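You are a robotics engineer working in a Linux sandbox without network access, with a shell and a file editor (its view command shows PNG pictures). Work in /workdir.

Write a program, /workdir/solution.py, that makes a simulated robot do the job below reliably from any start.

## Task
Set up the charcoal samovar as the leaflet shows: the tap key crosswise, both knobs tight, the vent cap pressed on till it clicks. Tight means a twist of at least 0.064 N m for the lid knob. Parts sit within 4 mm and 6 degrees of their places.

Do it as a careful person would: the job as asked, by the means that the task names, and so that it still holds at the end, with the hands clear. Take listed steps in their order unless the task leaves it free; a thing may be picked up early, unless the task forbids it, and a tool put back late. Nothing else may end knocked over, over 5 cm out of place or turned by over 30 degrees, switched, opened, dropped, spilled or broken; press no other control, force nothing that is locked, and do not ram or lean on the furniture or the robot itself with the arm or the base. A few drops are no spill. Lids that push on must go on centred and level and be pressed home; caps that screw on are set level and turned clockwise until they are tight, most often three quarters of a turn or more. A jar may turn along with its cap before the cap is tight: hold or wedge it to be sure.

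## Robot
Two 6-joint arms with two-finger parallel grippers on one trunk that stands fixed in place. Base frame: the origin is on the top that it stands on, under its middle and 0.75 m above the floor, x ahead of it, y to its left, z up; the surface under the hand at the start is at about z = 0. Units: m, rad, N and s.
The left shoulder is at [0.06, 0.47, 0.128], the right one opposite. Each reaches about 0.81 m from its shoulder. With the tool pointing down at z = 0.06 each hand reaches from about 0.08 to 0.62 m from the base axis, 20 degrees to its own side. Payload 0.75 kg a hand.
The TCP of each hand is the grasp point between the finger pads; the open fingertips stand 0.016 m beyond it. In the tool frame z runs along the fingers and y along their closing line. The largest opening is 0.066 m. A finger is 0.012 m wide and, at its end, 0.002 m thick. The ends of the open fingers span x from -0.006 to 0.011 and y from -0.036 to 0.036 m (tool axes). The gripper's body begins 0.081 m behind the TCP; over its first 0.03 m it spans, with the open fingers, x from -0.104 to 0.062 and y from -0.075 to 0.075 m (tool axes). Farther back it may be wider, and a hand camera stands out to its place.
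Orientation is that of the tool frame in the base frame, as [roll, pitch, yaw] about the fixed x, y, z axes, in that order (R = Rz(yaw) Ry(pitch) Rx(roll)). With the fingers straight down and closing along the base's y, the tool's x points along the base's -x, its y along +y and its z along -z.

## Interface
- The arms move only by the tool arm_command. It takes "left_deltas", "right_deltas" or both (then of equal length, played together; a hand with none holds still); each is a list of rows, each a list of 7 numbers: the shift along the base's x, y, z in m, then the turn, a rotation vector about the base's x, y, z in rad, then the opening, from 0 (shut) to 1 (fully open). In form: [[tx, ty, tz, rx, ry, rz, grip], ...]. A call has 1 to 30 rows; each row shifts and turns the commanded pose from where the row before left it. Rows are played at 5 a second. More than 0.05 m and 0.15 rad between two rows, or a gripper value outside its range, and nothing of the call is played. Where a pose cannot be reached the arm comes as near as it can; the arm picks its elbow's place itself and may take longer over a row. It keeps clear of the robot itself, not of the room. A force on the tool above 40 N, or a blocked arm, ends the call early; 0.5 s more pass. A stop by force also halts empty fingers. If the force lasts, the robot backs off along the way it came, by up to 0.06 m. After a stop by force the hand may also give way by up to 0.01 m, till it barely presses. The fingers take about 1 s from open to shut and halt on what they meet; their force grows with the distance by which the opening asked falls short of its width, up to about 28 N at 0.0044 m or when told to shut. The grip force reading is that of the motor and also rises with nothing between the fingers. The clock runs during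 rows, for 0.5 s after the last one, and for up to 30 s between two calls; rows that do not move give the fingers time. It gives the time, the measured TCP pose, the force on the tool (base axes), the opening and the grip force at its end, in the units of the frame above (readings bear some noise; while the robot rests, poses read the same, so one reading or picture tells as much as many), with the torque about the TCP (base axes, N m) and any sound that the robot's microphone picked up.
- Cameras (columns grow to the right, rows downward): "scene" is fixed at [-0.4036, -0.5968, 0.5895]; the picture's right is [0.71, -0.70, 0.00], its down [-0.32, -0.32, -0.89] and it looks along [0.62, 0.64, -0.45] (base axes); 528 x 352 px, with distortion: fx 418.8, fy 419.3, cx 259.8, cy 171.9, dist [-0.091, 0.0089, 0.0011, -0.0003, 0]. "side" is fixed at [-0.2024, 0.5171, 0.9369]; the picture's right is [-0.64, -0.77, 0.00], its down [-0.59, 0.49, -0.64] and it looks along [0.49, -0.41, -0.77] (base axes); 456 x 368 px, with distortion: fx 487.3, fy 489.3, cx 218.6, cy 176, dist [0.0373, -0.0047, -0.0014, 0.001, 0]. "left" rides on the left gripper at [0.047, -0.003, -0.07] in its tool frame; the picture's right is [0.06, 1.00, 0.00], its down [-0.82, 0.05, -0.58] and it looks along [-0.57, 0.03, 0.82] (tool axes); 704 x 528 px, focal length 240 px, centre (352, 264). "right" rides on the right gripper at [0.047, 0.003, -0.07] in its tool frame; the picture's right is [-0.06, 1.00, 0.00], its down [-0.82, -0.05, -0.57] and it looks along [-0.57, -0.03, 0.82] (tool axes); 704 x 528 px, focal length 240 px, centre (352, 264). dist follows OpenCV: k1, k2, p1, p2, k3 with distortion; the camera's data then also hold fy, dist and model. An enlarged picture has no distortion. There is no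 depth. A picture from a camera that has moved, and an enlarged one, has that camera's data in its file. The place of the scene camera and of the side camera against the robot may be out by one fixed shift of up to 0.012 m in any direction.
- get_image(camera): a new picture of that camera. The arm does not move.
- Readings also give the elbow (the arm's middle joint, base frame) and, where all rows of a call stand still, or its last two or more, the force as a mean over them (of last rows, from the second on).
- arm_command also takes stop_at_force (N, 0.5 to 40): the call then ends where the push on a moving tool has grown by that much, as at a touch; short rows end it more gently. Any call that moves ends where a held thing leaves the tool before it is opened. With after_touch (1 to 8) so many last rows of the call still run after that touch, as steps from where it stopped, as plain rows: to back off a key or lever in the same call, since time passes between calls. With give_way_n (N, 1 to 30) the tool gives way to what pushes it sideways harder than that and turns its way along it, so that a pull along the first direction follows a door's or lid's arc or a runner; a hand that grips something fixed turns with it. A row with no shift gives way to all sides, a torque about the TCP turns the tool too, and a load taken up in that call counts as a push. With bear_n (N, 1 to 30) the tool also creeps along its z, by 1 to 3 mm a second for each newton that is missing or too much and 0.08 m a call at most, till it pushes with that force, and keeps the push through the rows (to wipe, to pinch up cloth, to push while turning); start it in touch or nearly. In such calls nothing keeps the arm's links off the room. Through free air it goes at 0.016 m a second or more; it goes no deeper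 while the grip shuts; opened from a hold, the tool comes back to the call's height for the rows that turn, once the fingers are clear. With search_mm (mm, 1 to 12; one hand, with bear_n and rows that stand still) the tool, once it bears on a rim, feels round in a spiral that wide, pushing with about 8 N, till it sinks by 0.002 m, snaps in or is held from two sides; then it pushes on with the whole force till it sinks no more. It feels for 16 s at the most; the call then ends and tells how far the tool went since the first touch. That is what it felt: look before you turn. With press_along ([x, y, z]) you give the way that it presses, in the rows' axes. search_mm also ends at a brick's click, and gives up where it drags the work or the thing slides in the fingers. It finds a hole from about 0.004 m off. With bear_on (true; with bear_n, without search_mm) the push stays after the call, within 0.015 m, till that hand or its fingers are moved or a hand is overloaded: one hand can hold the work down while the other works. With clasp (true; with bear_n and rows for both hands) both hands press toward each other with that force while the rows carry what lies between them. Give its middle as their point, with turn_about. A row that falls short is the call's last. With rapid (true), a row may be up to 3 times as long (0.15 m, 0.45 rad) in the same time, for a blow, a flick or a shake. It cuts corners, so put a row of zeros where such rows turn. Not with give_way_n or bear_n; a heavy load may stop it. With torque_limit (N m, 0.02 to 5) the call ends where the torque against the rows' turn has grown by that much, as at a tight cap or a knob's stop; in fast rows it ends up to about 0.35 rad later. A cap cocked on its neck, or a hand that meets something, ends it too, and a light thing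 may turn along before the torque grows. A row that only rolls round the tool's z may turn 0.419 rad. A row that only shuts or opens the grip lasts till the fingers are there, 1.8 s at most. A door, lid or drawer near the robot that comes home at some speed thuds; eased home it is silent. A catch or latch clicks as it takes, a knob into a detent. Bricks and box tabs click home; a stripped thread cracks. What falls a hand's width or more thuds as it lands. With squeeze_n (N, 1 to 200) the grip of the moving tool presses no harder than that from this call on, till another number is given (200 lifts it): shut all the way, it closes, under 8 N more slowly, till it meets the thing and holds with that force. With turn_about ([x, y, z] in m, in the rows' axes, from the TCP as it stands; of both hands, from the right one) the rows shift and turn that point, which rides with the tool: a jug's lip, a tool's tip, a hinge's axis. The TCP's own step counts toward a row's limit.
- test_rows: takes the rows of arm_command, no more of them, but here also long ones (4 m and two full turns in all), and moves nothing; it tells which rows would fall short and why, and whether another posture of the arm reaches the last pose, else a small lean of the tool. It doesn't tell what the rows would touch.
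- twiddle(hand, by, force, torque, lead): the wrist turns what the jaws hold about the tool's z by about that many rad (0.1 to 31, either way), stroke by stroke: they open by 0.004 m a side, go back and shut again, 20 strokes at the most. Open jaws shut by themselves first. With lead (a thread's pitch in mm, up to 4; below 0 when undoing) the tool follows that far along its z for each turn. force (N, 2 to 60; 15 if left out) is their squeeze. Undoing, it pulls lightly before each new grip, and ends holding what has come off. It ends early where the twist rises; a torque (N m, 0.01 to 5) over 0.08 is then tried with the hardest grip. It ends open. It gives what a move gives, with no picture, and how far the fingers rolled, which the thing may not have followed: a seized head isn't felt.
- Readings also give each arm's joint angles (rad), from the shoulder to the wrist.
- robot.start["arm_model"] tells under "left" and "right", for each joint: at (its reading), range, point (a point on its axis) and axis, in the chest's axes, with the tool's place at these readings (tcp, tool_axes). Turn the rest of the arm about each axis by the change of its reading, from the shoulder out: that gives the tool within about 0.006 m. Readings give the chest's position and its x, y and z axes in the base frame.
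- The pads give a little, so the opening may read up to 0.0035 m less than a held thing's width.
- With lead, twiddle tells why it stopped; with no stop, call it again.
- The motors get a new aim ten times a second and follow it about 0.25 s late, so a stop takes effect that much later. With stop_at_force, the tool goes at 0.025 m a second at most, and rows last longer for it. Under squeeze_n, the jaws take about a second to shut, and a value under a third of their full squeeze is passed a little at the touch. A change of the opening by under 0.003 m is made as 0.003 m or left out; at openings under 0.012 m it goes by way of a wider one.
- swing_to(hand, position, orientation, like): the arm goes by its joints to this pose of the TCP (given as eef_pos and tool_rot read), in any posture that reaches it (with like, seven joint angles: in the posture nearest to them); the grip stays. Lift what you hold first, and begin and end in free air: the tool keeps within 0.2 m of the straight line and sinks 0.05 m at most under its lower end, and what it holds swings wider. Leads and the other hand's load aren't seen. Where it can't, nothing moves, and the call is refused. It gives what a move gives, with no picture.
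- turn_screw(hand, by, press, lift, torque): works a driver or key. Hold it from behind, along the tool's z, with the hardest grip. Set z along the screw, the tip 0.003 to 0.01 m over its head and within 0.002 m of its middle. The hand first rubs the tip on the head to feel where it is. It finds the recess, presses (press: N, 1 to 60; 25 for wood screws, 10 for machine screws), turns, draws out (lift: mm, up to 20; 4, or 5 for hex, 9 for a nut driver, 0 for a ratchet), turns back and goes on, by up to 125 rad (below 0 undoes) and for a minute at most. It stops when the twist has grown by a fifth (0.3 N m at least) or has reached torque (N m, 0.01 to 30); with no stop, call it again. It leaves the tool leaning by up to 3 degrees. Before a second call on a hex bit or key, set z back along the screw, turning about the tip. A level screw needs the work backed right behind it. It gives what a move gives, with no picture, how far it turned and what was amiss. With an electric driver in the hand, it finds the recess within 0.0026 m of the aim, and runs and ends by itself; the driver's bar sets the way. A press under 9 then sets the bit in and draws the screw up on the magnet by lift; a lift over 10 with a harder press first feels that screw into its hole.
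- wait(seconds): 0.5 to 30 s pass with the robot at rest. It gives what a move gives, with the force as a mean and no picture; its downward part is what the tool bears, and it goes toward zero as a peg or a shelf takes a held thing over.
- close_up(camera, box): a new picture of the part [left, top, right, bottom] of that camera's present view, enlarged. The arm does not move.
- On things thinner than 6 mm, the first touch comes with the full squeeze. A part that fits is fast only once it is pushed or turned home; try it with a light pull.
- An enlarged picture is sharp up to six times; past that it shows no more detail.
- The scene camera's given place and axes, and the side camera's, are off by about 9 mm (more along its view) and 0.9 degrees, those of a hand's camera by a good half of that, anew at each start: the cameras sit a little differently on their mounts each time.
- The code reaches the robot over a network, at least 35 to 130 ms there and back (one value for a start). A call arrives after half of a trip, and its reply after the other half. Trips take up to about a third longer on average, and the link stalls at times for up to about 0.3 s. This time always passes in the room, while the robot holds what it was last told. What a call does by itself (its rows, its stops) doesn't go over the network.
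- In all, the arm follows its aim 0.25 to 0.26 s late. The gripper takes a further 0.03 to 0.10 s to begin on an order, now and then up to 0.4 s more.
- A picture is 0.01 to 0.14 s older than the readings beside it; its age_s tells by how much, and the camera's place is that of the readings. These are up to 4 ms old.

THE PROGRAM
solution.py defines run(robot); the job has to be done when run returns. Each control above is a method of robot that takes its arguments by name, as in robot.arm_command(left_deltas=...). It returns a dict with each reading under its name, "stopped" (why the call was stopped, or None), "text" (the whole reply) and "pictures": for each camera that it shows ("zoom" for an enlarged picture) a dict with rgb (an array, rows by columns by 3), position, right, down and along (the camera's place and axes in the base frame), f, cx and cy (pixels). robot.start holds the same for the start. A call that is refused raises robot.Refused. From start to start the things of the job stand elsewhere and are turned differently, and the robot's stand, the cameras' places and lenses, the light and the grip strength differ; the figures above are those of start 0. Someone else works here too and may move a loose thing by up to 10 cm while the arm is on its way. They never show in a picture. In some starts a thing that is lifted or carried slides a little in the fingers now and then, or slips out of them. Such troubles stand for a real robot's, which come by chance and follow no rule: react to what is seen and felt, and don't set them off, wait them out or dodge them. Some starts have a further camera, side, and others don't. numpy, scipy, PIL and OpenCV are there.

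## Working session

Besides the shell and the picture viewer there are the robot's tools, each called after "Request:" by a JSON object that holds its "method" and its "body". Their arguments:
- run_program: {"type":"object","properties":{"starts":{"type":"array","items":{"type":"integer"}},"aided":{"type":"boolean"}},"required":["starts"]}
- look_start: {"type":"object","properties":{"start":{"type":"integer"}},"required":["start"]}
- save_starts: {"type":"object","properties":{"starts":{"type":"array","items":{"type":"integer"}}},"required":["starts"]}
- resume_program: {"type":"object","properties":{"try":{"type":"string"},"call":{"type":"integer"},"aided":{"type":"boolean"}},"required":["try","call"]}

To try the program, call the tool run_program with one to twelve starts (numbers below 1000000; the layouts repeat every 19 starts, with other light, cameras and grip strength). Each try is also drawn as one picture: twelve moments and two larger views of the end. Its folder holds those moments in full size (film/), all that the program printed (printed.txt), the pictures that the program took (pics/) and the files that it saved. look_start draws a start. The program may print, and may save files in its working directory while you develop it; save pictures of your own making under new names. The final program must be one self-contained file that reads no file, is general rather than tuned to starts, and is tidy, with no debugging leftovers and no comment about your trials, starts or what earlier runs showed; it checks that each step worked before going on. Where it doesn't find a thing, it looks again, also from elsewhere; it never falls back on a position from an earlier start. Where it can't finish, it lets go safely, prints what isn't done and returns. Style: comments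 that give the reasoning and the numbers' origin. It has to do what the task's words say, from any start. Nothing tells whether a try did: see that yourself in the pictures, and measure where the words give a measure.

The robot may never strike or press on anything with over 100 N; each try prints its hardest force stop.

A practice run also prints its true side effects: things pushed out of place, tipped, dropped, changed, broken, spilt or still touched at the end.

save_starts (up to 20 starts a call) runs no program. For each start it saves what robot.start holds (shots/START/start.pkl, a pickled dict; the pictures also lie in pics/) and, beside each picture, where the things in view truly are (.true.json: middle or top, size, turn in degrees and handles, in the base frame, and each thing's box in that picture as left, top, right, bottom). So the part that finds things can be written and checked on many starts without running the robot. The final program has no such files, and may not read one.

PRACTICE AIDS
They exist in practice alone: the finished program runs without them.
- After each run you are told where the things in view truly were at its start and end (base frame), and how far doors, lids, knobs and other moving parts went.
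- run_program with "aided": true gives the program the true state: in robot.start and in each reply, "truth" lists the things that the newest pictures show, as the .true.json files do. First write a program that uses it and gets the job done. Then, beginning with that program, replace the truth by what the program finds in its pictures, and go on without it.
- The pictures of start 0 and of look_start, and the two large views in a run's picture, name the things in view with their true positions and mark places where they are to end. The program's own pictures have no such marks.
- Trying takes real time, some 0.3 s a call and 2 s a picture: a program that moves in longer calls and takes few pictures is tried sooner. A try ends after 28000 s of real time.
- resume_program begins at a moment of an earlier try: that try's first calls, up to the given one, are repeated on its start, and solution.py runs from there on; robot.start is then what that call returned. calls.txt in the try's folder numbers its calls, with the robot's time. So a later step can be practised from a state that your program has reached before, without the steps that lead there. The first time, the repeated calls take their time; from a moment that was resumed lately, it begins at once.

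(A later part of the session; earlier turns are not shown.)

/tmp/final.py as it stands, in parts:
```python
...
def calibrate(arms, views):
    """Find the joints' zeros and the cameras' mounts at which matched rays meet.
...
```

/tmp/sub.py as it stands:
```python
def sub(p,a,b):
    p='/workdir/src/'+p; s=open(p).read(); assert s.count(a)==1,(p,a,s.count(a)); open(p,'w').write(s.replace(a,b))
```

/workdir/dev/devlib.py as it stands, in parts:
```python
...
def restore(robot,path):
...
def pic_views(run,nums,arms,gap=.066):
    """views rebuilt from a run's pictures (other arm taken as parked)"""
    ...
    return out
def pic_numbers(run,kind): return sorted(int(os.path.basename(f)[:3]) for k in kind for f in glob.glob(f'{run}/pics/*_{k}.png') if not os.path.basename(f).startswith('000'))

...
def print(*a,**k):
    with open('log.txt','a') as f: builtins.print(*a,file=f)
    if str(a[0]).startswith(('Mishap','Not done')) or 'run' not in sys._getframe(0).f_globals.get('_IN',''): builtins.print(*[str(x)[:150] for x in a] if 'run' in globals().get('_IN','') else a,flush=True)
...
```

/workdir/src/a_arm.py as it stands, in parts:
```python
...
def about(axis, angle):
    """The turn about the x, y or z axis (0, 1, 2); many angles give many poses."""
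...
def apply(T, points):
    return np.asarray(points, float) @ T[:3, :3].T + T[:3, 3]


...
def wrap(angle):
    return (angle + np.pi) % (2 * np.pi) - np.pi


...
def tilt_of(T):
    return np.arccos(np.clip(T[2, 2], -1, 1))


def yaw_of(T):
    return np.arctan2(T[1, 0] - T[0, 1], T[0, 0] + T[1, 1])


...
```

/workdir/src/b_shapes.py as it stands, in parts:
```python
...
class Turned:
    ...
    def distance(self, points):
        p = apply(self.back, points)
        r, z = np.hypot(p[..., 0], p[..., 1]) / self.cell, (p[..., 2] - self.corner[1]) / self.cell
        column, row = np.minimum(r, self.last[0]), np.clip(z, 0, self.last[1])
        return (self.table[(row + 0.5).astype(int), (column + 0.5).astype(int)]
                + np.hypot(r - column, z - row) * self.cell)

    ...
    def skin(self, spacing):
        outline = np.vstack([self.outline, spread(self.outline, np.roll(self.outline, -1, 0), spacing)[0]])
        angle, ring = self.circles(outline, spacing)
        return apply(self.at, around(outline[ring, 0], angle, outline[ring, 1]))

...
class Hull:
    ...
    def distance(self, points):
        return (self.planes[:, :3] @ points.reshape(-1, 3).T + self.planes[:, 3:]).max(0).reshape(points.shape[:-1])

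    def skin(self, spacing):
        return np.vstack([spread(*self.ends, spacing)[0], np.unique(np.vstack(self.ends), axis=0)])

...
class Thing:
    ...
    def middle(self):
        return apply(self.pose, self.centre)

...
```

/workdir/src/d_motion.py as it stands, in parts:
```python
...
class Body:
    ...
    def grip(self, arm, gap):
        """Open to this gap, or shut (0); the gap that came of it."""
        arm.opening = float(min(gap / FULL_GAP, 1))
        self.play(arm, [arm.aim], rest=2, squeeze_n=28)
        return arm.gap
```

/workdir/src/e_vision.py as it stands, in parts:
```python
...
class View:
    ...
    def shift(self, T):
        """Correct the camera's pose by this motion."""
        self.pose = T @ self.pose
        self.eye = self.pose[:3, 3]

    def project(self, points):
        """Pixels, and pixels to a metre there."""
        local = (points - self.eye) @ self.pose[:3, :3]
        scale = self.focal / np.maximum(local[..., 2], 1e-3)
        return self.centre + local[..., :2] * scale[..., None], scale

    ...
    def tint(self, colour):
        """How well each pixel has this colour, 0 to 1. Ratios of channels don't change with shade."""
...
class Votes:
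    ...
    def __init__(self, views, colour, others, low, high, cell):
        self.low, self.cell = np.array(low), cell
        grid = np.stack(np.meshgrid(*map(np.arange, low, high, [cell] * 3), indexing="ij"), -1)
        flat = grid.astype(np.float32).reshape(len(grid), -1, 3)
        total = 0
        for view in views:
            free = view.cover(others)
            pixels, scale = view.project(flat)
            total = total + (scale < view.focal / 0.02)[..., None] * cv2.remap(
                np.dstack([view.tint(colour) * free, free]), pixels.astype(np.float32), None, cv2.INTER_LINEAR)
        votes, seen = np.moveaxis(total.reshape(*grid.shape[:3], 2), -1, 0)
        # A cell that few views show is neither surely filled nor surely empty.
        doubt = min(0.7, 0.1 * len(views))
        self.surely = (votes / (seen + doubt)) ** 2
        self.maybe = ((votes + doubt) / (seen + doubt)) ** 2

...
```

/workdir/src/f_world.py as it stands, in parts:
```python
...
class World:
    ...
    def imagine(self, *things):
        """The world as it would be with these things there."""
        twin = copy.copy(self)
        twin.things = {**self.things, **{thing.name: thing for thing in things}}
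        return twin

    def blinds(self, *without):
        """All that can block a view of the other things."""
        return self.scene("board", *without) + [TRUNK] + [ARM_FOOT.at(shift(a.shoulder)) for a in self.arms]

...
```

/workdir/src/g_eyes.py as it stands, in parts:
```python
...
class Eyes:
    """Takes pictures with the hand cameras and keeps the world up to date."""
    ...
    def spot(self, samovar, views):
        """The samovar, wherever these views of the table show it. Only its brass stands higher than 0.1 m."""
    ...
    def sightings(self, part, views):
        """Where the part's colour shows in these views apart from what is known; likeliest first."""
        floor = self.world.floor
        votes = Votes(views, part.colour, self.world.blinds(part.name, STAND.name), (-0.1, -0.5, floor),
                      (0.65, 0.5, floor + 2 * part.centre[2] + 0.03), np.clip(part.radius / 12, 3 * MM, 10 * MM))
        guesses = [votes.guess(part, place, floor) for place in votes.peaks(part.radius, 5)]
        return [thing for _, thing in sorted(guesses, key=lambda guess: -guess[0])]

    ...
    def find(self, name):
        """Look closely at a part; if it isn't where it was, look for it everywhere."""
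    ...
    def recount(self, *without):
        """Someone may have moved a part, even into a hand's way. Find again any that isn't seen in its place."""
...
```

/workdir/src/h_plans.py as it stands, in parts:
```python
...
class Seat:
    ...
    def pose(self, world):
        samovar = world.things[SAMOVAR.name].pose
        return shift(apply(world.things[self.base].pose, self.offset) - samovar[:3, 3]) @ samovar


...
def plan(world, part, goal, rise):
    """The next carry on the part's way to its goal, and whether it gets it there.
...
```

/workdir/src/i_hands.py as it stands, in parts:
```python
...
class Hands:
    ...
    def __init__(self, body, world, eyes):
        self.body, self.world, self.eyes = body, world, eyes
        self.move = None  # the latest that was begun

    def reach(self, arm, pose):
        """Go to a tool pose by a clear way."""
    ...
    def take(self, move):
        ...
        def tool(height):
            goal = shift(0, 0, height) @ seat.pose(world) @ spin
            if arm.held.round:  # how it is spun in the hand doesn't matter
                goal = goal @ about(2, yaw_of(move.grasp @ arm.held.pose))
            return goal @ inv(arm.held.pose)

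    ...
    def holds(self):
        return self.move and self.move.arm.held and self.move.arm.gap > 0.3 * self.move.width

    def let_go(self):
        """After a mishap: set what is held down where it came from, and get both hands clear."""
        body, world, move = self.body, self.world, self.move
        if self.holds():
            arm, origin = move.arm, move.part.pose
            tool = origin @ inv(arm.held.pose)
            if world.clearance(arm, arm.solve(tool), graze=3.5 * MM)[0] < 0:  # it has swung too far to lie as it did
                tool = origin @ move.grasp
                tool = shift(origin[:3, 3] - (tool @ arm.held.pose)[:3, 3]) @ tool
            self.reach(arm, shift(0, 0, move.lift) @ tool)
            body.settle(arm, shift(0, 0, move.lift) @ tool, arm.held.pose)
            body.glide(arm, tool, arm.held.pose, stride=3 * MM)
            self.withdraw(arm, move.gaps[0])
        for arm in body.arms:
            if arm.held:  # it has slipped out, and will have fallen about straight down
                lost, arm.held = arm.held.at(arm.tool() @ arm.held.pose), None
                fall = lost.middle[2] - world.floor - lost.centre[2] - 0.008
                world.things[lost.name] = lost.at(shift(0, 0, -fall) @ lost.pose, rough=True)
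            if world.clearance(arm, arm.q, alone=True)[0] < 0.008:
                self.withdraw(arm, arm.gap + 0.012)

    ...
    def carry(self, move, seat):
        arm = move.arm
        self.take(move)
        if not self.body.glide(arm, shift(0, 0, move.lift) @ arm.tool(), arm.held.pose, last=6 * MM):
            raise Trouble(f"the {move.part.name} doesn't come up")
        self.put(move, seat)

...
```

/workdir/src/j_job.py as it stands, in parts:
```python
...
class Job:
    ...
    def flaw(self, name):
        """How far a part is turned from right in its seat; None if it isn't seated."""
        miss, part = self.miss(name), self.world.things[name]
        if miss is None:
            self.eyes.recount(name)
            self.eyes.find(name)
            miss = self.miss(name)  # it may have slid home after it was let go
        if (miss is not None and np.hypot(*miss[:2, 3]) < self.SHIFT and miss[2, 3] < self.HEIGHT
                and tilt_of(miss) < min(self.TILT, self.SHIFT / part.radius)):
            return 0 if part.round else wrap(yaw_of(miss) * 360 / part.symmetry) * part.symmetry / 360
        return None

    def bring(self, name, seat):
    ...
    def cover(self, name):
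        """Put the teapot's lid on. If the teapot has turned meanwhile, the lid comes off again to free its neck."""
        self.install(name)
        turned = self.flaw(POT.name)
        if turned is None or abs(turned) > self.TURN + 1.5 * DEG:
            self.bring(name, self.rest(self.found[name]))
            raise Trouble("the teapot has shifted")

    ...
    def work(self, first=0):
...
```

View /workdir/v/a.png

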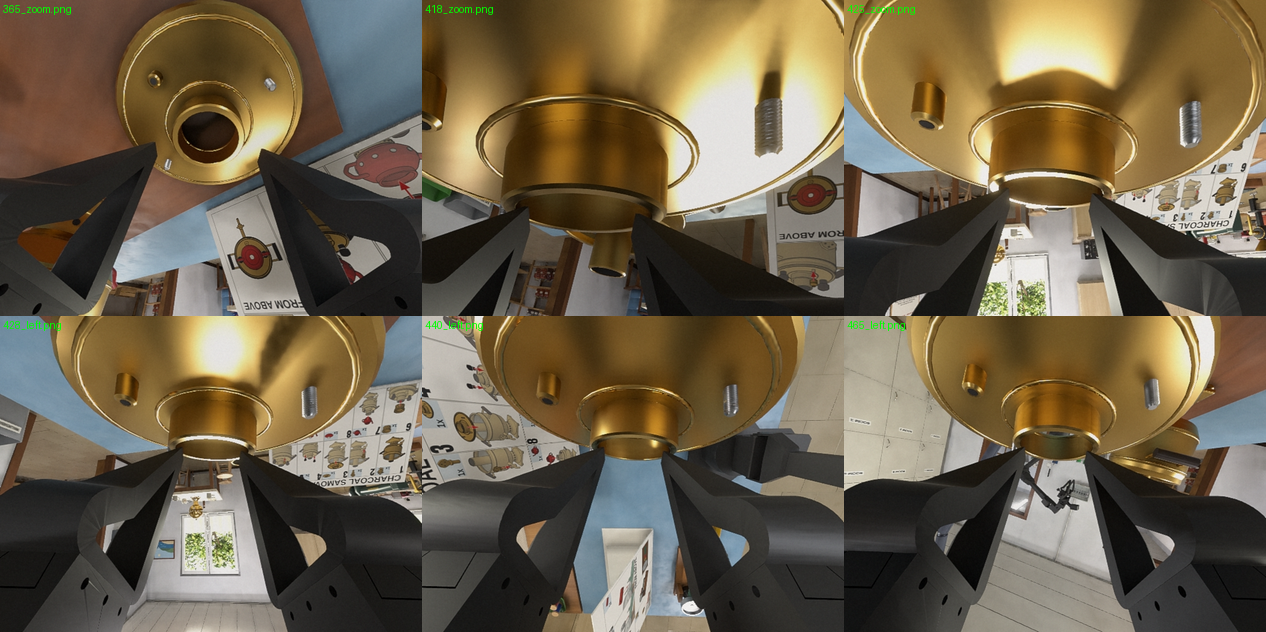

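View /workdir/v/b.png

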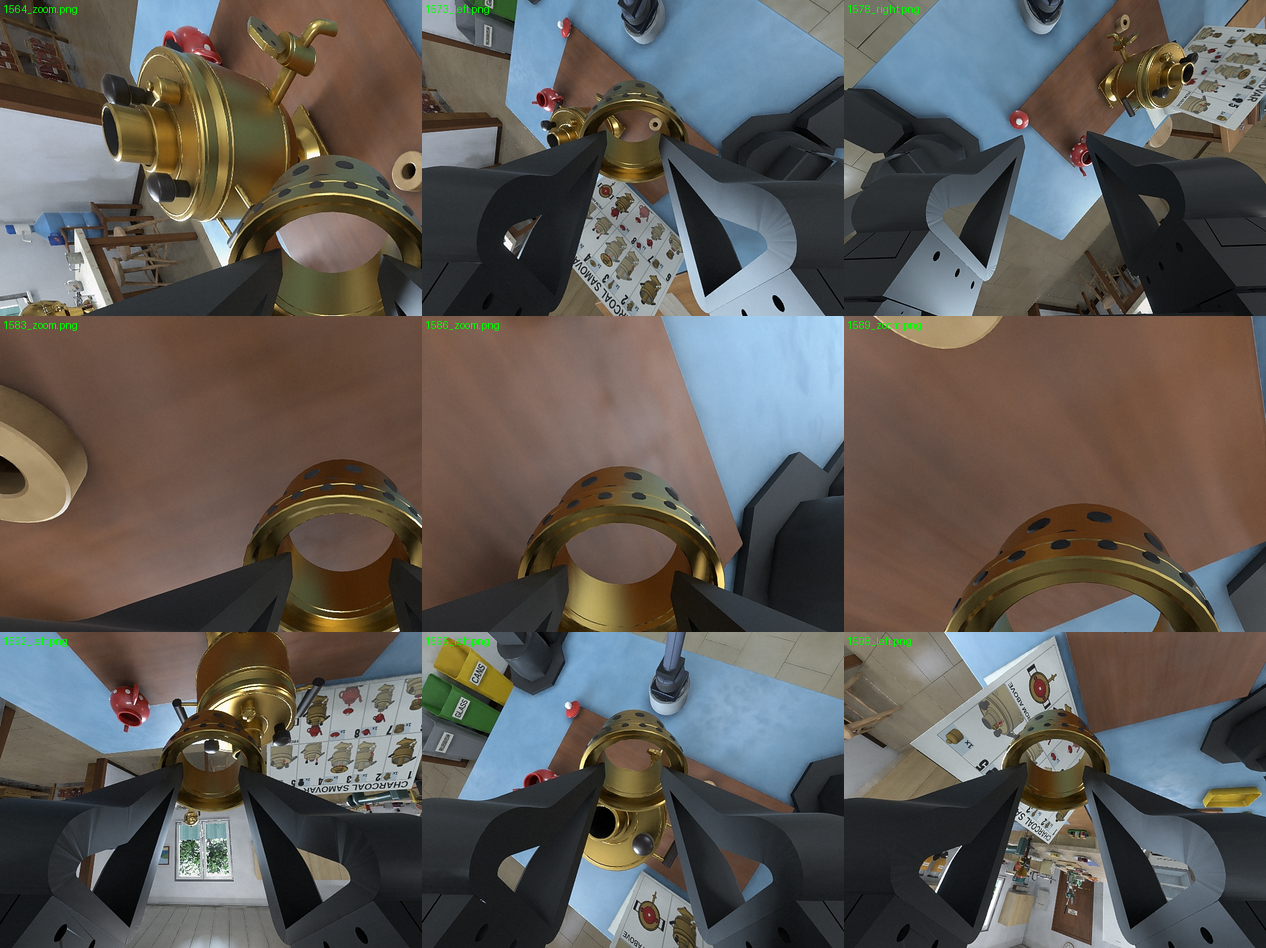

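```bash
cd /workdir; cp -r src /tmp/src_bak7; cat /tmp/sub.py; grep -n -E "base samovar|review|check|Done|Mishap|swivel" runs/050_start199/log.txt | cut -c1-150 | head -120
```

```text
def sub(p,a,b):
    p='/workdir/src/'+p; s=open(p).read(); assert s.count(a)==1,(p,a,s.count(a)); open(p,'w').write(s.replace(a,b))
9:Done: find the parts
20: base samovar [-0.5  0.1  0.5  0.   0.   8.2] 0.64
22: base samovar [-0.1 -0.3 -0.4  0.  -0.  -0.6] 0.56
26: base samovar [ -0.3   0.6   0.    0.    0.  -13.3] 0.73
29: base samovar [ 1.2  1.7  1.2  0.  -0.   8.3] 0.49
31:check tap key [ 0.2 -0.9 -1.7] 0.77 3.48
32:swivel left 1.87 lean 0.0 [21.5 21.5]
36: base samovar [-0.3 -1.2  0.3  0.  -0.  -9.8] 0.57
38:check tap key [-0.4 -1.1 -1.7] 0.88 0.1
39:Done: put the tap key in crosswise
49: base samovar [-0.3 -1.4 -2.   0.  -0.  -5.7] 0.47
51: base samovar [0.1 0.1 0.6 0.  0.  4.5] 0.46
55: base samovar [  3.9   0.3   0.6   0.    0.  -32.6] 0.55
58: base samovar [ -0.    2.2  -0.5   0.   -0.  -29.5] 0.52
60:check ring lid [-0.2  0.1  0.6] 0.11 0.07
61:Done: put the ring lid on
83:check first knob [-0.   0.1 -0.1] 0.6 0
105:check first knob [-0.   0.  -3.4] 0.39 0
106:Done: screw the first knob tight
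108: base samovar [  1.2  -1.5  -0.1   0.    0.  -10. ] 0.5
110:check ring lid [1.2 0.6 0.7] 0.12 1.37
111:Done: set the ring lid straight
131:check second knob [ 0.  -0.1 -0.2] 0.21 0
155:check second knob [-0.  -0.3 -3.2] 0.54 0
156:Done: screw the second knob tight
158: base samovar [ 0.8  0.9 -0.2 -0.   0.   6.7] 0.51
160:check ring lid [-0.6 -0.3  0.8] 0.46 1.11
161:Done: set the ring lid straight again
181:check vent cap [-0.3 -0.  -0.5] 0.79 0
188:Done: press the vent cap on
190: base samovar [ -0.3   0.2  -2.2   0.   -0.  -19.1] 0.54
192:check ring lid [-0.4 -0.4  3.6] 0.29 2.17
197: base samovar [ 1.2 -0.7  2.1  0.  -0.   3.7] 0.46
199: base samovar [-0.4 -0.  -0.2  0.   0.   8.4] 0.51
203: base samovar [ 0.   0.8  0.6  0.  -0.  11.9] 0.51
206: base samovar [-0.5  1.1 -0.2 -0.   0.   6.4] 0.48
208:check ring lid [-0.8  1.1  1.1] 0.33 -0.82
209:Done: see that the ring lid is still straight
217: base samovar [ 0.5 -0.6 -0.3  0.  -0.  -2.7] 0.61
219: base samovar [-0.1 -1.1  0.2  0.  -0.   0.8] 0.58
223: base samovar [-0.3  0.9 -0.1  0.   0.  -5.9] 0.67
226: base samovar [ 0.1  1.1 -0.3 -0.  -0.   5.2] 0.65
228:check crown [-0.7  0.7  0.7] 0.28 0
229:Done: put the crown on
247:check teapot [ 1.2 -1.7 -0.5] 0.16 0.51
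248:Done: put the teapot on
266:check teapot lid [-0.8 -0.1 -0.3] 0.24 0
269:check teapot [ 2.5 -0.2 -0.3] 0.77 0.47
270:Done: put the teapot's lid on
272: base samovar [ 0.8  0.2  1.6 -0.  -0.   1.8] 0.53
274:check tap key [-0.  -1.1 -1.5] 0.98 -0.13
275:Done: see that the tap key is still crosswise
```

```bash
cd /workdir; sed -n 40,62p runs/050_start199/log.txt | cut -c1-170; sed -n 186,276p runs/050_start199/log.txt | cut -c1-170
```

```text
saved s2 at call 328 t 634.8
 recount first knob 0.36
 inspect first knob [  90.9 -106.8   14.5] 91.9 0.74
 recount vent cap 0.39
 inspect ring lid [338.3 331.4  23.4] 0.15 0.63
ring lid 55.8 [307.   27.  188.4] left True 3.32 lean 10.0 [66. 66.]
 sight ring lid [ 0.2 -0.1 -0.3 -0.7 -4.9 -0.3] 0.73
 at [-0.  -0.  -0.1 -0.2 -2.   4.5]
 gap 53.8
 base samovar [-0.3 -1.4 -2.   0.  -0.  -5.7] 0.47
 locate ring lid [-0.1  0.   0.  11.7  5.   5.3] 0.57
 base samovar [0.1 0.1 0.6 0.  0.  4.5] 0.46
 locate ring lid [ -3.7   4.3   5.2 -11.4   5.7  50.5] 0.4
 hover [ 0.4 -0.8 -0.4 12.   8.8 -0.4]
 down [-1.4 -1.1 -1.4  2.7  3.8 -4.1]
 base samovar [  3.9   0.3   0.6   0.    0.  -32.6] 0.55
 locate ring lid [  2.5  -1.2   3.4  56.3  -0.9 -66.6] 0.74
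 miss [ 0.  -0.5  4.2] 3.08
 base samovar [ -0.    2.2  -0.5   0.   -0.  -29.5] 0.52
 locate ring lid [ -0.2   2.8  -4.1 -51.6   5.9   1.6] 0.7
check ring lid [-0.2  0.1  0.6] 0.11 0.07
Done: put the ring lid on
saved s3 at call 448 t 901.7
   # 1159 arm_command heard: snap
  pressed 0 [0.6 0.7 0.9] 18.7
Done: press the vent cap on
saved s8 at call 1169 t 2353.5
 base samovar [ -0.3   0.2  -2.2   0.   -0.  -19.1] 0.54
 locate ring lid [ -0.1  -0.4   0.5 -11.5  -3.2  -5.1] 0.66
check ring lid [-0.4 -0.4  3.6] 0.29 2.17
ring lid 55.8 [312.3  27.7 184.6] left True 3.45 lean 10.0 [66. 66.]
 sight ring lid [-0.1 -0.2 -0.2  2.8  0.3  1.4] 0.62
 at [ -0.4   0.7   1.  -11.6 -10.3   0.4]
 gap 53.6
 base samovar [ 1.2 -0.7  2.1  0.  -0.   3.7] 0.46
 locate ring lid [  1.   -1.    0.3   2.6   5.9 -15.8] 0.52
 base samovar [-0.4 -0.  -0.2  0.   0.   8.4] 0.51
 locate ring lid [  0.1   0.    0.7 -16.6   3.1   5.5] 0.44
 hover [-0.6  0.1  1.2  5.1  2.2  3.1]
 down [ 0.2 -0.   0.5 -3.9 -1.6  0.7]
 base samovar [ 0.   0.8  0.6  0.  -0.  11.9] 0.51
 locate ring lid [ -0.5   2.1   9.1  -2.6 -22.7   7.3] 0.64
 miss [-0.8  1.3  8.1] 1.21
 base samovar [-0.5  1.1 -0.2 -0.   0.   6.4] 0.48
 locate ring lid [-0.6  0.9 -7.2 -0.8 26.7 -2.6] 0.64
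check ring lid [-0.8  1.1  1.1] 0.33 -0.82
Done: see that the ring lid is still straight
saved s9 at call 1273 t 2576.6
 recount teapot 0.39
 inspect crown [106.1 301.   25.5] 12.11 0.76
crown 62.0 [312.6  28.8 215.8] left True 4.25 lean 15.0 [66. 66.]
 sight crown [ 0.   0.6 -0.7  6.4  6.8  1.4] 0.81
 at [-0.3  0.3  0.6 -7.1 -0.8 -4.2]
 gap 61.2
 base samovar [ 0.5 -0.6 -0.3  0.  -0.  -2.7] 0.61
 locate crown [-0.   1.1  0.4  9.6 -2.4 -0.1] 0.69
 base samovar [-0.1 -1.1  0.2  0.  -0.   0.8] 0.58
 locate crown [ 0.3 -0.5  0.8  8.8 -2.3 -0. ] 0.67
 hover [-0.4  0.4  0.6  5.9 -3.2  0.6]
 down [ 0.3 -0.2 -1.7  1.1 -8.7  2.3]
 base samovar [-0.3  0.9 -0.1  0.   0.  -5.9] 0.67
 locate crown [-1.2  2.2  2.6 22.6 -4.8 -0.2] 0.75
 miss [-1.4  1.4  4.4] 1.25
 base samovar [ 0.1  1.1 -0.3 -0.  -0.   5.2] 0.65
 locate crown [  0.7   0.5  -4.  -25.3  -7.1  -0. ] 0.75
check crown [-0.7  0.7  0.7] 0.28 0
Done: put the crown on
saved s10 at call 1369 t 2760.9
 inspect teapot [ 364.5 -191.2   45.4] 0.39 0.61
teapot 53.8 [312.1  30.  248.1] right True 3.77 lean 35.0 [66. 66.]
 sight teapot [0.2 0.1 1.3 1.  0.4 5.7] 0.71
 at [-0.  -0.2 -0.8 -4.1 -4.6  0.5]
 gap 53.5
 base crown [-0.5 -1.1 -0.4 -6.2  3.8 -0. ] 0.61
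 locate teapot [-1.3  0.3 -1.2 11.6 -5.5  6.6] 0.5
 base crown [  1.3   0.9   0.5   6.3 -23.2   0.2] 0.62
 locate teapot [  0.3  -0.9   4.3 -34.2   2.8 -13.9] 0.44
 hover [ 0.  -0.1  0.2  0.5 -7.9 -0.5]
 down [-1.9  1.3 -0.2  1.3  1.2  2.2]
 base crown [ 0.   0.1  0.3 -2.5 -0.1 -0.1] 0.7
 locate teapot [ 0.8 -0.3  2.6 44.3 -7.2 -3.6] 0.55
 miss [ 2.8 -1.6  2.5] 2.51
 base crown [-0.4 -0.5  1.  -8.7 -7.9 -0.1] 0.6
 locate teapot [ -2.3  -0.3  -2.1 -45.8   7.8  14.6] 0.61
check teapot [ 1.2 -1.7 -0.5] 0.16 0.51
Done: put the teapot on
saved s11 at call 1462 t 2954.8
 inspect teapot lid [ 128.4 -249.7   24.8] 0.23 0.81
teapot lid 18.0 [312.7  28.2 317.2] right True 3.01 lean 40.0 [48. 48.]
 sight teapot lid [-0.  -0.5 -0.   0.3  1.5  0. ] 0.83
 at [-0.3  0.1 -0.6 -1.6  2.9 -4.5]
 gap 16.4
 base teapot [ 0.6 -1.2 -1.2 -0.6 13.1 -8.2] 0.61
 locate teapot lid [ -0.3   0.8  -4.6   7.7 -17.5  -0.2] 0.74
 base teapot [  0.3   1.5   0.7  -2.5 -17.6  10.7] 0.6
 locate teapot lid [  0.2   0.7   1.2  -3.  -12.3   0.1] 0.62
 hover [ -0.4   0.1  -1.1  10.5 -10.6   1.3]
 down [-0.7  0.3 -1.5  2.2 -6.9 -1.4]
 base teapot [ -0.5  -2.    0.3 -12.   11.5   7.7] 0.64
 locate teapot lid [-1.4 -0.4  1.2 -5.9  8.4  0. ] 0.63
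 miss [-1.   0.5  2.4] 0.99
 base teapot [-0.1  2.4  0.8 17.9 -6.6  0.4] 0.7
 locate teapot lid [ -0.4   0.6  -1.9  12.2 -14.4  -0.1] 0.67
check teapot lid [-0.8 -0.1 -0.3] 0.24 0
 base crown [ 0.4 -0.3 -0.1 -4.7 -7.5 -0. ] 0.66
 locate teapot [  1.3   0.6  -0.5   3.6 -12.9 -11.3] 0.51
check teapot [ 2.5 -0.2 -0.3] 0.77 0.47
Done: put the teapot's lid on
saved s12 at call 1565 t 3138.9
 base samovar [ 0.8  0.2  1.6 -0.  -0.   1.8] 0.53
 locate tap key [  7.3   9.1  -0.2   2.1  -9.5 -60.2] 0.76
check tap key [-0.  -1.1 -1.5] 0.98 -0.13
Done: see that the tap key is still crosswise
saved s13 at call 1574 t 3161.2
```

```bash
cd /workdir; cat > /tmp/e1.py <<'EOF'
import sys; sys.path.insert(0,'/tmp')
from sub import sub
sub('i_hands.py','''        self.move = None  # the latest that was begun
''','''        self.move = None  # the latest that was begun
        self.seat = None  # where it was to end
''')
sub('i_hands.py','''        body, world, move = self.body, self.world, self.move
        if self.holds():
            arm, origin''','''        body, world, move = self.body, self.world, self.move
        if self.holds():
            # Fingers that have just lost their part need time to shut and show it. Taken for full,
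            # they would go down into the fallen part and catch it from inside as they open.
            for _ in range(2):
                body.grip(move.arm, 0)
        if self.holds():
            arm, origin''')
sub('i_hands.py','''            if arm.held:  # it has slipped out, and will have fallen about straight down
                lost, arm.held = arm.held.at(arm.tool() @ arm.held.pose), None
                fall = lost.middle[2] - world.floor - lost.centre[2] - 0.008
                world.things[lost.name] = lost.at(shift(0, 0, -fall) @ lost.pose, rough=True)
''','''            if arm.held:  # it has slipped out, and will have fallen about straight down: on its seat or on the table
                lost, arm.held = arm.held.at(arm.tool() @ arm.held.pose), None
                over = lost.pose[:3, 3] - self.seat.pose(world)[:3, 3]
                seated = np.hypot(*over[:2]) < 0.015
                fall = over[2] if seated else lost.middle[2] - world.floor - lost.centre[2] - 0.008
                world.things[lost.name] = lost.at(shift(0, 0, -fall) @ lost.pose, rough=not seated)
''')
sub('i_hands.py','''        arm = move.arm
        self.take(move)
        if not self.body.glide''','''        arm, self.seat = move.arm, seat
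        self.take(move)
        if not self.body.glide''')
sub('e_vision.py','''        grid = np.stack(np.meshgrid(*map(np.arange, low, high, [cell] * 3), indexing="ij"), -1)
        flat = grid.astype(np.float32).reshape(len(grid), -1, 3)
        total = 0
        for view in views:
            free = view.cover(others)
            pixels, scale = view.project(flat)
            total = total + (scale < view.focal / 0.02)[..., None] * cv2.remap(
                np.dstack([view.tint(colour) * free, free]), pixels.astype(np.float32), None, cv2.INTER_LINEAR)
        votes, seen = np.moveaxis(total.reshape(*grid.shape[:3], 2), -1, 0)
''','''        xs, ys, zs = map(np.arange, low, high, [cell] * 3)
        layer = np.dstack(np.meshgrid(xs, ys, [0], indexing="ij"))
        total = np.zeros((len(zs), len(xs), len(ys), 2), np.float32)
        for view in views:
            free = view.cover(others)
            image = np.dstack([view.tint(colour) * free, free])
            for sums, z in zip(total, zs):
                pixels, scale = view.project(layer + z * UP)
                sums += (scale < view.focal / 0.02)[..., None] * cv2.remap(
                    image, pixels.astype(np.float32), None, cv2.INTER_LINEAR)
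        votes, seen = total.transpose(3, 1, 2, 0)
''')
sub('j_job.py','''        miss, part = self.miss(name), self.world.things[name]
        if miss is None:
            self.eyes.recount(name)
            self.eyes.find(name)
            miss = self.miss(name)  # it may have slid home after it was let go
        if (miss is not None and np.hypot(*miss[:2, 3]) < self.SHIFT and miss[2, 3] < self.HEIGHT
                and tilt_of(miss) < min(self.TILT, self.SHIFT / part.radius)):
            return 0 if part.round else wrap(yaw_of(miss) * 360 / part.symmetry) * part.symmetry / 360
        return None
''','''        for first in (True, False):  # a second look costs less than taking a part up for nothing
            miss, part = self.miss(name), self.world.things[name]
            if miss is None:
                if first:
                    self.eyes.recount(name)
                    self.eyes.find(name)
            elif (np.hypot(*miss[:2, 3]) < self.SHIFT and miss[2, 3] < self.HEIGHT
                  and tilt_of(miss) < min(self.TILT, self.SHIFT / part.radius)):
                return 0 if part.round else wrap(yaw_of(miss) * 360 / part.symmetry) * part.symmetry / 360
        return None
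''')
EOF
python3 /tmp/e1.py; ls dev; ls /tmp/*.py | tr '\n' ' '; ls runs/050_start205; ls runs/050_start200/*.state
```

```text
PO.pkl
__pycache__
cal1.py
cal2.py
cal3.py
coll.py
design.py
devlib.py
draw.py
errfit.py
errfit2.py
kin.py
look.py
old.py
plantest.py
refine.py
rings.py
sfm.py
show.py
shp.py
vw.py
x0.py
/tmp/a.py /tmp/b.py /tmp/c.py /tmp/d.py /tmp/e.py /tmp/e1.py /tmp/e2.py /tmp/e3.py /tmp/e4.py /tmp/e5.py /tmp/e6.py /tmp/e7.py /tmp/final.py /tmp/ls_k.py /tmp/sol_v1.py /tmp/sub.py /tmp/t.py /tmp/t1.py /tmp/t10.py /tmp/t11.py /tmp/t12.py /tmp/t12b.py /tmp/t13.py /tmp/t14.py /tmp/t15.py /tmp/t16.py /tmp/t17.py /tmp/t18.py /tmp/t19.py /tmp/t2.py /tmp/t20.py /tmp/t21.py /tmp/t22.py /tmp/t23.py /tmp/t24.py /tmp/t25.py /tmp/t26.py /tmp/t27.py /tmp/t3.py /tmp/t4.py /tmp/t5.py /tmp/t6.py /tmp/t7.py /tmp/t8.py /tmp/t9.py /tmp/tab.py calls.txt
film
film.png
pics
printed.txt
solution.py
runs/050_start200/s1.state
runs/050_start200/s2.state
```

```bash
cd /workdir; cat > /tmp/t30.py <<'EOF'
import sys,resource; sys.path.insert(0,'/workdir/dev')
from devlib import *
import os; os.chdir('/tmp')
class Rb: Refused=Exception
run_='/workdir/runs/050_start200'
b,w,extra=restore(Rb,run_+'/s1.state')
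nums=pic_numbers(run_,['left','right'])[:28]
def mem(t): print(t,resource.getrusage(resource.RUSAGE_SELF).ru_maxrss//1024,time.process_time())
mem('start')
views=pic_views(run_,nums,b.arms); mem('views')
pts=calibrate(b.arms,views); mem('cal')
e=Eyes(b,w)
s=e.spot(SAMOVAR,views); mem('spot'); print(s.pose[:3,3],w.things['samovar'].pose[:3,3])
for p in (LID,CAP,KEY,POT):
    g=e.sightings(p,views); mem(p.name); print(g[0].middle,w.things[p.name].middle)
EOF
python3 /tmp/t30.py
```

```text
start 127 0.697680933Traceback (most recent call last):
  File "/tmp/t30.py", line 10, in <module>
    views=pic_views(run_,nums,b.arms); mem('views')
  File "/workdir/dev/devlib.py", line 71, in pic_views
    f=glob.glob(f'{run}/pics/{n:03d}_*.png')[0]; d=json.load(open(f[:-3]+'json')); d=d.get('camera',d) if isinstance(d.get('camera'),dict) else d
      ~~~~~~~~~~~~~~~~~~~~~~~~~~~~~~~~~~~~~~^^^
IndexError: list index out of range
```

```bash
cd /workdir; ls runs/050_start200/pics | head -20; sed -i "s/f=glob.glob(f'{run}\/pics\/{n:03d}_\*.png')\[0\]/f=(glob.glob(f'{run}\/pics\/{n:03d}_*.png')+glob.glob(f'{run}\/pics\/{n}_*.png'))[0]/" dev/devlib.py; ls runs/050_start200/pics/*.png | sed 's/.*\///' | sort -n | head -40 | tr '\n' ' '
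```

```text
000_left.json
000_left.png
000_right.json
000_right.png
000_scene.json
000_scene.png
000_side.json
000_side.png
008_left.json
008_left.png
012_left.json
012_left.png
015_left.json
015_left.png
019_left.json
019_left.png
022_left.json
022_left.png
026_left.json
026_left.png
000_left.png 000_right.png 000_scene.png 000_side.png 008_left.png 012_left.png 015_left.png 019_left.png 022_left.png 026_left.png 032_left.png 035_left.png 039_left.png 043_left.png 046_left.png 050_left.png 053_left.png 057_left.png 063_right.png 067_right.png 070_right.png 074_right.png 077_right.png 081_right.png 087_right.png 090_right.png 094_right.png 097_right.png 101_right.png 104_right.png 108_right.png 111_right.png 118_zoom.png 121_zoom.png 125_zoom.png 129_zoom.png 132_zoom.png 138_zoom.png 142_zoom.png 145_zoom.png 
```

```bash
cd /workdir; sed -i "s/int(os.path.basename(f)\[:3\])/int(os.path.basename(f).split('_')[0])/" dev/devlib.py; python3 /tmp/t30.py
```

```text
start 127 0.562263294
views 192 1.000627203
cal 289 6.340675644
spot 289 14.525138251
[0.36 0.07 0.01] [0.36 0.07 0.01]
ring lid 289 15.324952729
[0.38 0.3  0.02] [0.39 0.29 0.02]
vent cap 289 17.717469297
[ 0.25 -0.13  0.02] [ 0.25 -0.13  0.02]
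tap key 289 19.668488627
[0.27 0.23 0.05] [0.27 0.23 0.05]
teapot 289 20.449399687
[ 0.46 -0.15  0.05] [ 0.46 -0.14  0.05]
```

```bash
cd /workdir; grep -h "saved s2 " runs/050_start200/log.txt; grep -h "saved s10 " runs/050_start191/log.txt; grep -h "saved s9 " runs/050_start192/log.txt; cat > solution.py <<'EOF'
import sys; sys.path.insert(0,'/workdir/dev')
from devlib import *
import devlib
def run(robot):
    devlib._IN='run'
    t=robot.start['time_s']
    runname,k,n=min([('050_start200',2,3,519.0),('050_start191',10,11,2396.7),('050_start192',9,10,2433.1)],key=lambda c:abs(c[3]-t))[:3]
    b,w,extra=restore(robot,f'/workdir/runs/{runname}/s{k}.state'); j=Job(b,w); j.found=extra['found']; j.steps=j.steps[:n]; j.work(k)
EOF
```

```text
saved s2 at call 296 t 519.0
saved s10 at call 1407 t 2396.7
saved s9 at call 1432 t 2433.1
```

Request:
{"method": "resume_program", "body": {"try": "050_start200", "call": 296}}

```text
start 200: the program ran to its end; ended at 828 s after 180 calls; force stops 0; side effects: none; picture: runs/051_start200/film.png
truly, at the start (base frame, m): tap key middle [0.268, 0.235, 0.039], turned 150.0 degrees; ring lid middle [0.385, 0.297, 0.023], turned -90.0 degrees; samovar crown middle [0.187, 0.385, 0.025], turned -122.0 degrees; small teapot middle [0.459, -0.138, 0.046], turned -173.0 degrees; small teapot lid middle [0.288, -0.185, 0.024], turned -173.0 degrees; lid knob middle [0.169, -0.024, 0.015], turned 169.0 degrees; lid knob middle [0.2, -0.111, 0.021], turned 45.0 degrees; steam vent cap middle [0.249, -0.127, 0.017], turned 147.0 degrees; charcoal samovar middle [0.319, 0.075, 0.125], turned -90.0 degrees; tea board middle [0.325, 0.075, 0.017], turned -90.0 degrees; charcoal samovar leaflet middle [0.596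, 0.398, 0.133], turned -90.0 degrees
truly, at the end (base frame, m): tap key middle [0.24, 0.075, 0.131], turned -89.0 degrees; ring lid middle [0.36, 0.075, 0.202], turned -90.0 degrees; samovar crown middle [0.187, 0.385, 0.025], turned -122.0 degrees; small teapot middle [0.459, -0.138, 0.046], turned -173.0 degrees; small teapot lid middle [0.288, -0.185, 0.024], turned -173.0 degrees; lid knob middle [0.169, -0.025, 0.015], turned 173.0 degrees; lid knob middle [0.203, -0.114, 0.021], turned -36.0 degrees; steam vent cap middle [0.25, -0.123, 0.016], turned 73.0 degrees; charcoal samovar middle [0.319, 0.075, 0.125], turned -90.0 degrees; charcoal samovar leaflet middle [0.596, 0.398, 0.133], turned -90.0 degrees
Mishap: the left arm was stopped: stopped in row 5 (left hand): the held thing left the tool; the commanded pose is now the measured one
```

```bash
cd /workdir; cat $(ls -d runs/051*)/log.txt | cut -c1-200
```

```text
 recount first knob 0.4
 inspect ring lid [387.  293.1  22.7] 0.2 0.69
ring lid 55.8 [360.9  72.2 187.5] left True 3.32 lean 10.0 [66. 66.]
 sight ring lid [-0.  -0.  -0.2 -1.  -4.7  2.8] 0.71
 at [ 0.   0.5 -0.6  5.6 10.5 -3.5]
 gap 53.8
   # 337 arm_command stopped in row 5 (left hand): the held thing left the tool; the commanded pose is now the measured one
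Mishap: the left arm was stopped: stopped in row 5 (left hand): the held thing left the tool; the commanded pose is now the measured one
review [-0.1 -1.1 -1.2 -0.   0.  -9.5] 0.44
 recount first knob 0.39
 recount vent cap 0.39
 inspect ring lid [385.9 289.6  22.6] 0.16 0.67
ring lid 55.8 [360.8  71.1 186.4] left True 3.32 lean 10.0 [66. 66.]
 sight ring lid [-0.2  0.2  0.1 -2.7 -2.3  4.9] 0.72
 at [-0.1 -0.5  1.3  6.3 -2.4  5.7]
 gap 53.8
 base samovar [-0.2  1.4 -0.7 -0.  -0.   2.6] 0.53
 locate ring lid [ 0.3 -0.  -5.7 10.4 14.7 -9.6] 0.66
 base samovar [ -0.6   0.1  -0.2   0.   -0.  -12.7] 0.54
 locate ring lid [ -0.8  -0.4   0.9   0.1  -5.  -11.5] 0.54
 hover [-0.3 -0.5  0.1  3.  -5.8  2.2]
 down [ 0.1 -0.1 -0.7 12.  -2.4  4.5]
 base samovar [-0.2 -0.1  0.3 -0.  -0.  -9.2] 0.57
 locate ring lid [ -0.6   0.3   3.2 -29.5 -17.    5.5] 0.69
 miss [-0.4  0.5  3.6] 2.52
 base samovar [ 0.4 -1.1  1.  -0.  -0.  16.3] 0.55
 locate ring lid [ 0.8 -1.3 -2.2 40.6 17.3 13.5] 0.72
check ring lid [-0.1  0.4  0.5] 0.14 0.42
Done: put the ring lid on
saved s3 at call 474 t 821.8
```

```bash
cd /workdir; cat > /tmp/t31.py <<'EOF'
import sys; sys.path.insert(0,'/workdir/dev')
from devlib import *
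import os; os.chdir('/tmp')
class Rb: Refused=Exception
cases=dict(crown=(9,'crown'),pot=(10,'teapot'),potlid=(11,'teapot lid'),knob=(3,'first knob'),cap=(7,'vent cap'),key=(1,'tap key'))
for arg in sys.argv[1:]:
    key,tilt=arg.split(':'); k,name=cases[key]; tilt=float(tilt)*DEG
    rng=np.random.default_rng(1)
    for run_ in ('050_start190','050_start207','050_start208'):
        b,w,extra=restore(Rb,f'/workdir/runs/{run_}/s{k}.state')
        for a in b.arms: a.q=Eyes.REST*a.mirror
        part=w.things[name]; skin=part.skin(.003)
        for rep in range(2):
            for _ in range(200):
                T=about(2,rng.uniform(0,7))@about(1,tilt)@about(2,rng.uniform(-.5,.5)*(name=='teapot'))@shift(-part.centre)
                xy=part.middle[:2]+rng.normal(0,.04,2); loc=apply(inv(w.things['board'].pose),[*xy,0]); z=w.floor+.008*(abs(loc[:2])<BOARD_HALF).all()
                p=part.at(shift(*xy,z-apply(T,skin)[:,2].min())@T)
                if min(t.distance(apply(p.pose,skin)).min() for t in w.blinds(name))>.004 and w.things['board'].distance(apply(p.pose,skin)).min()>-.001: break
            w2=w.imagine(p); t0=time.time(); out=[]
            try:
                for n in range(4):
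                    seat=SEATS[name]; mv,final=plan(w2,w2.things[name],seat.pose(w2),seat.rise)
                    out.append(f"{mv.part.name[:5]} {mv.arm.name} w{mv.width*1e3:.0f} c{mv.cost:.1f} lean{np.arccos(-mv.grasp[2,2])/DEG:.0f} ->tilt{tilt_of(mv.goal)/DEG:.0f}{' FINAL' if final else ''}")
                    if final: break
                    w2=w2.imagine(mv.part.at(mv.goal))
            except Trouble as e: out.append('TROUBLE '+str(e))
            builtins.print(arg,run_[-3:],(p.middle*1e3).round(),f'{time.time()-t0:.0f}s',' | '.join(out),flush=True)
EOF
(timeout 500 python3 /tmp/t31.py crown:85 pot:99 potlid:132 > /tmp/o1.txt 2>&1 &) ; timeout 500 python3 /tmp/t31.py crown:180 knob:180 pot:76 > /tmp/o2.txt 2>&1; sleep 5; cat /tmp/o1.txt /tmp/o2.txt
```

```text
crown:85 190 [210. 197.  38.] 2s crown left w55 c5.1 lean85 ->tilt0 FINAL
crown:85 190 [175. 273.  38.] 1s crown left w55 c5.1 lean85 ->tilt0 FINAL
crown:85 207 [216. 351.  40.] 1s crown left w55 c5.1 lean85 ->tilt0 FINAL
crown:85 207 [196. 353.  40.] 1s crown left w55 c5.1 lean85 ->tilt0 FINAL
crown:85 208 [142. 234.  38.] 1s crown left w55 c5.1 lean85 ->tilt0 FINAL
crown:85 208 [166. 227.  38.] 2s crown left w55 c5.1 lean85 ->tilt0 FINAL
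pot:99 190 [ 368. -308.   52.] 2s teapo right w54 c4.1 lean50 ->tilt0 FINAL
pot:99 190 [ 333. -233.   52.] 11s TROUBLE no grasp takes the teapot to its place
pot:99 207 [ 324. -185.   53.] 1s teapo right w54 c4.3 lean55 ->tilt0 FINAL
pot:99 207 [ 303. -183.   54.] 1s teapo left w54 c3.5 lean30 ->tilt0 FINAL
pot:99 208 [ 384. -302.   52.] 1s teapo right w54 c4.5 lean65 ->tilt0 FINAL
pot:99 208 [ 467. -251.   44.] 1s teapo right w54 c3.6 lean35 ->tilt0 FINAL
potlid:132 190 [ 143. -275.   25.] 2s teapo right w18 c4.6 lean75 ->tilt0 FINAL
potlid:132 190 [ 166. -277.   25.] 4s TROUBLE no grasp takes the teapot lid to its place
potlid:132 207 [ 156. -205.   18.] 4s TROUBLE no grasp takes the teapot lid to its place
potlid:132 207 [ 239. -154.   26.] 1s teapo right w18 c4.5 lean80 ->tilt0 FINAL
potlid:132 208 [ 127. -249.   25.] 5s TROUBLE no grasp takes the teapot lid to its place
potlid:132 208 [ 213. -308.   25.] 4s TROUBLE no grasp takes the teapot lid to its place
crown:180 190 [210. 197.  27.] 9s TROUBLE no grasp takes the crown to its place
crown:180 190 [175. 273.  27.] 26s TROUBLE no grasp takes the crown to its place
crown:180 207 [216. 351.  29.] 8s TROUBLE no grasp takes the crown to its place
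crown:180 207 [196. 353.  29.] 7s TROUBLE no grasp takes the crown to its place
crown:180 208 [142. 234.  28.] 8s TROUBLE no grasp takes the crown to its place
crown:180 208 [166. 227.  28.] 9s TROUBLE no grasp takes the crown to its place
knob:180 190 [ 233. -276.   24.] 20s TROUBLE no grasp takes the first knob to its place
knob:180 190 [ 198. -201.   24.] 14s TROUBLE no grasp takes the first knob to its place
knob:180 207 [296. -91.  26.] 16s TROUBLE no grasp takes the first knob to its place
knob:180 207 [ 264. -123.   26.] 15s TROUBLE no grasp takes the first knob to its place
knob:180 208 [ 262. -156.   24.] 15s TROUBLE no grasp takes the first knob to its place
knob:180 208 [ 203. -213.   24.] 13s TROUBLE no grasp takes the first knob to its place
pot:76 190 [ 368. -308.   53.] 1s teapo right w54 c3.5 lean30 ->tilt0 FINAL
pot:76 190 [ 333. -233.   53.] 2s teapo right w54 c4.7 lean70 ->tilt0 FINAL
pot:76 207 [ 324. -185.   55.] 1s teapo right w54 c4.1 lean50 ->tilt0 FINAL
pot:76 207 [ 303. -183.   55.] 1s teapo left w54 c3.3 lean20 ->tilt0 FINAL
pot:76 208 [ 384. -302.   53.] 1s teapo right w54 c4.0 lean45 ->tilt0 FINAL
pot:76 208 [ 467. -251.   45.] 1s teapo right w54 c3.3 lean25 ->tilt0 FINAL
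```

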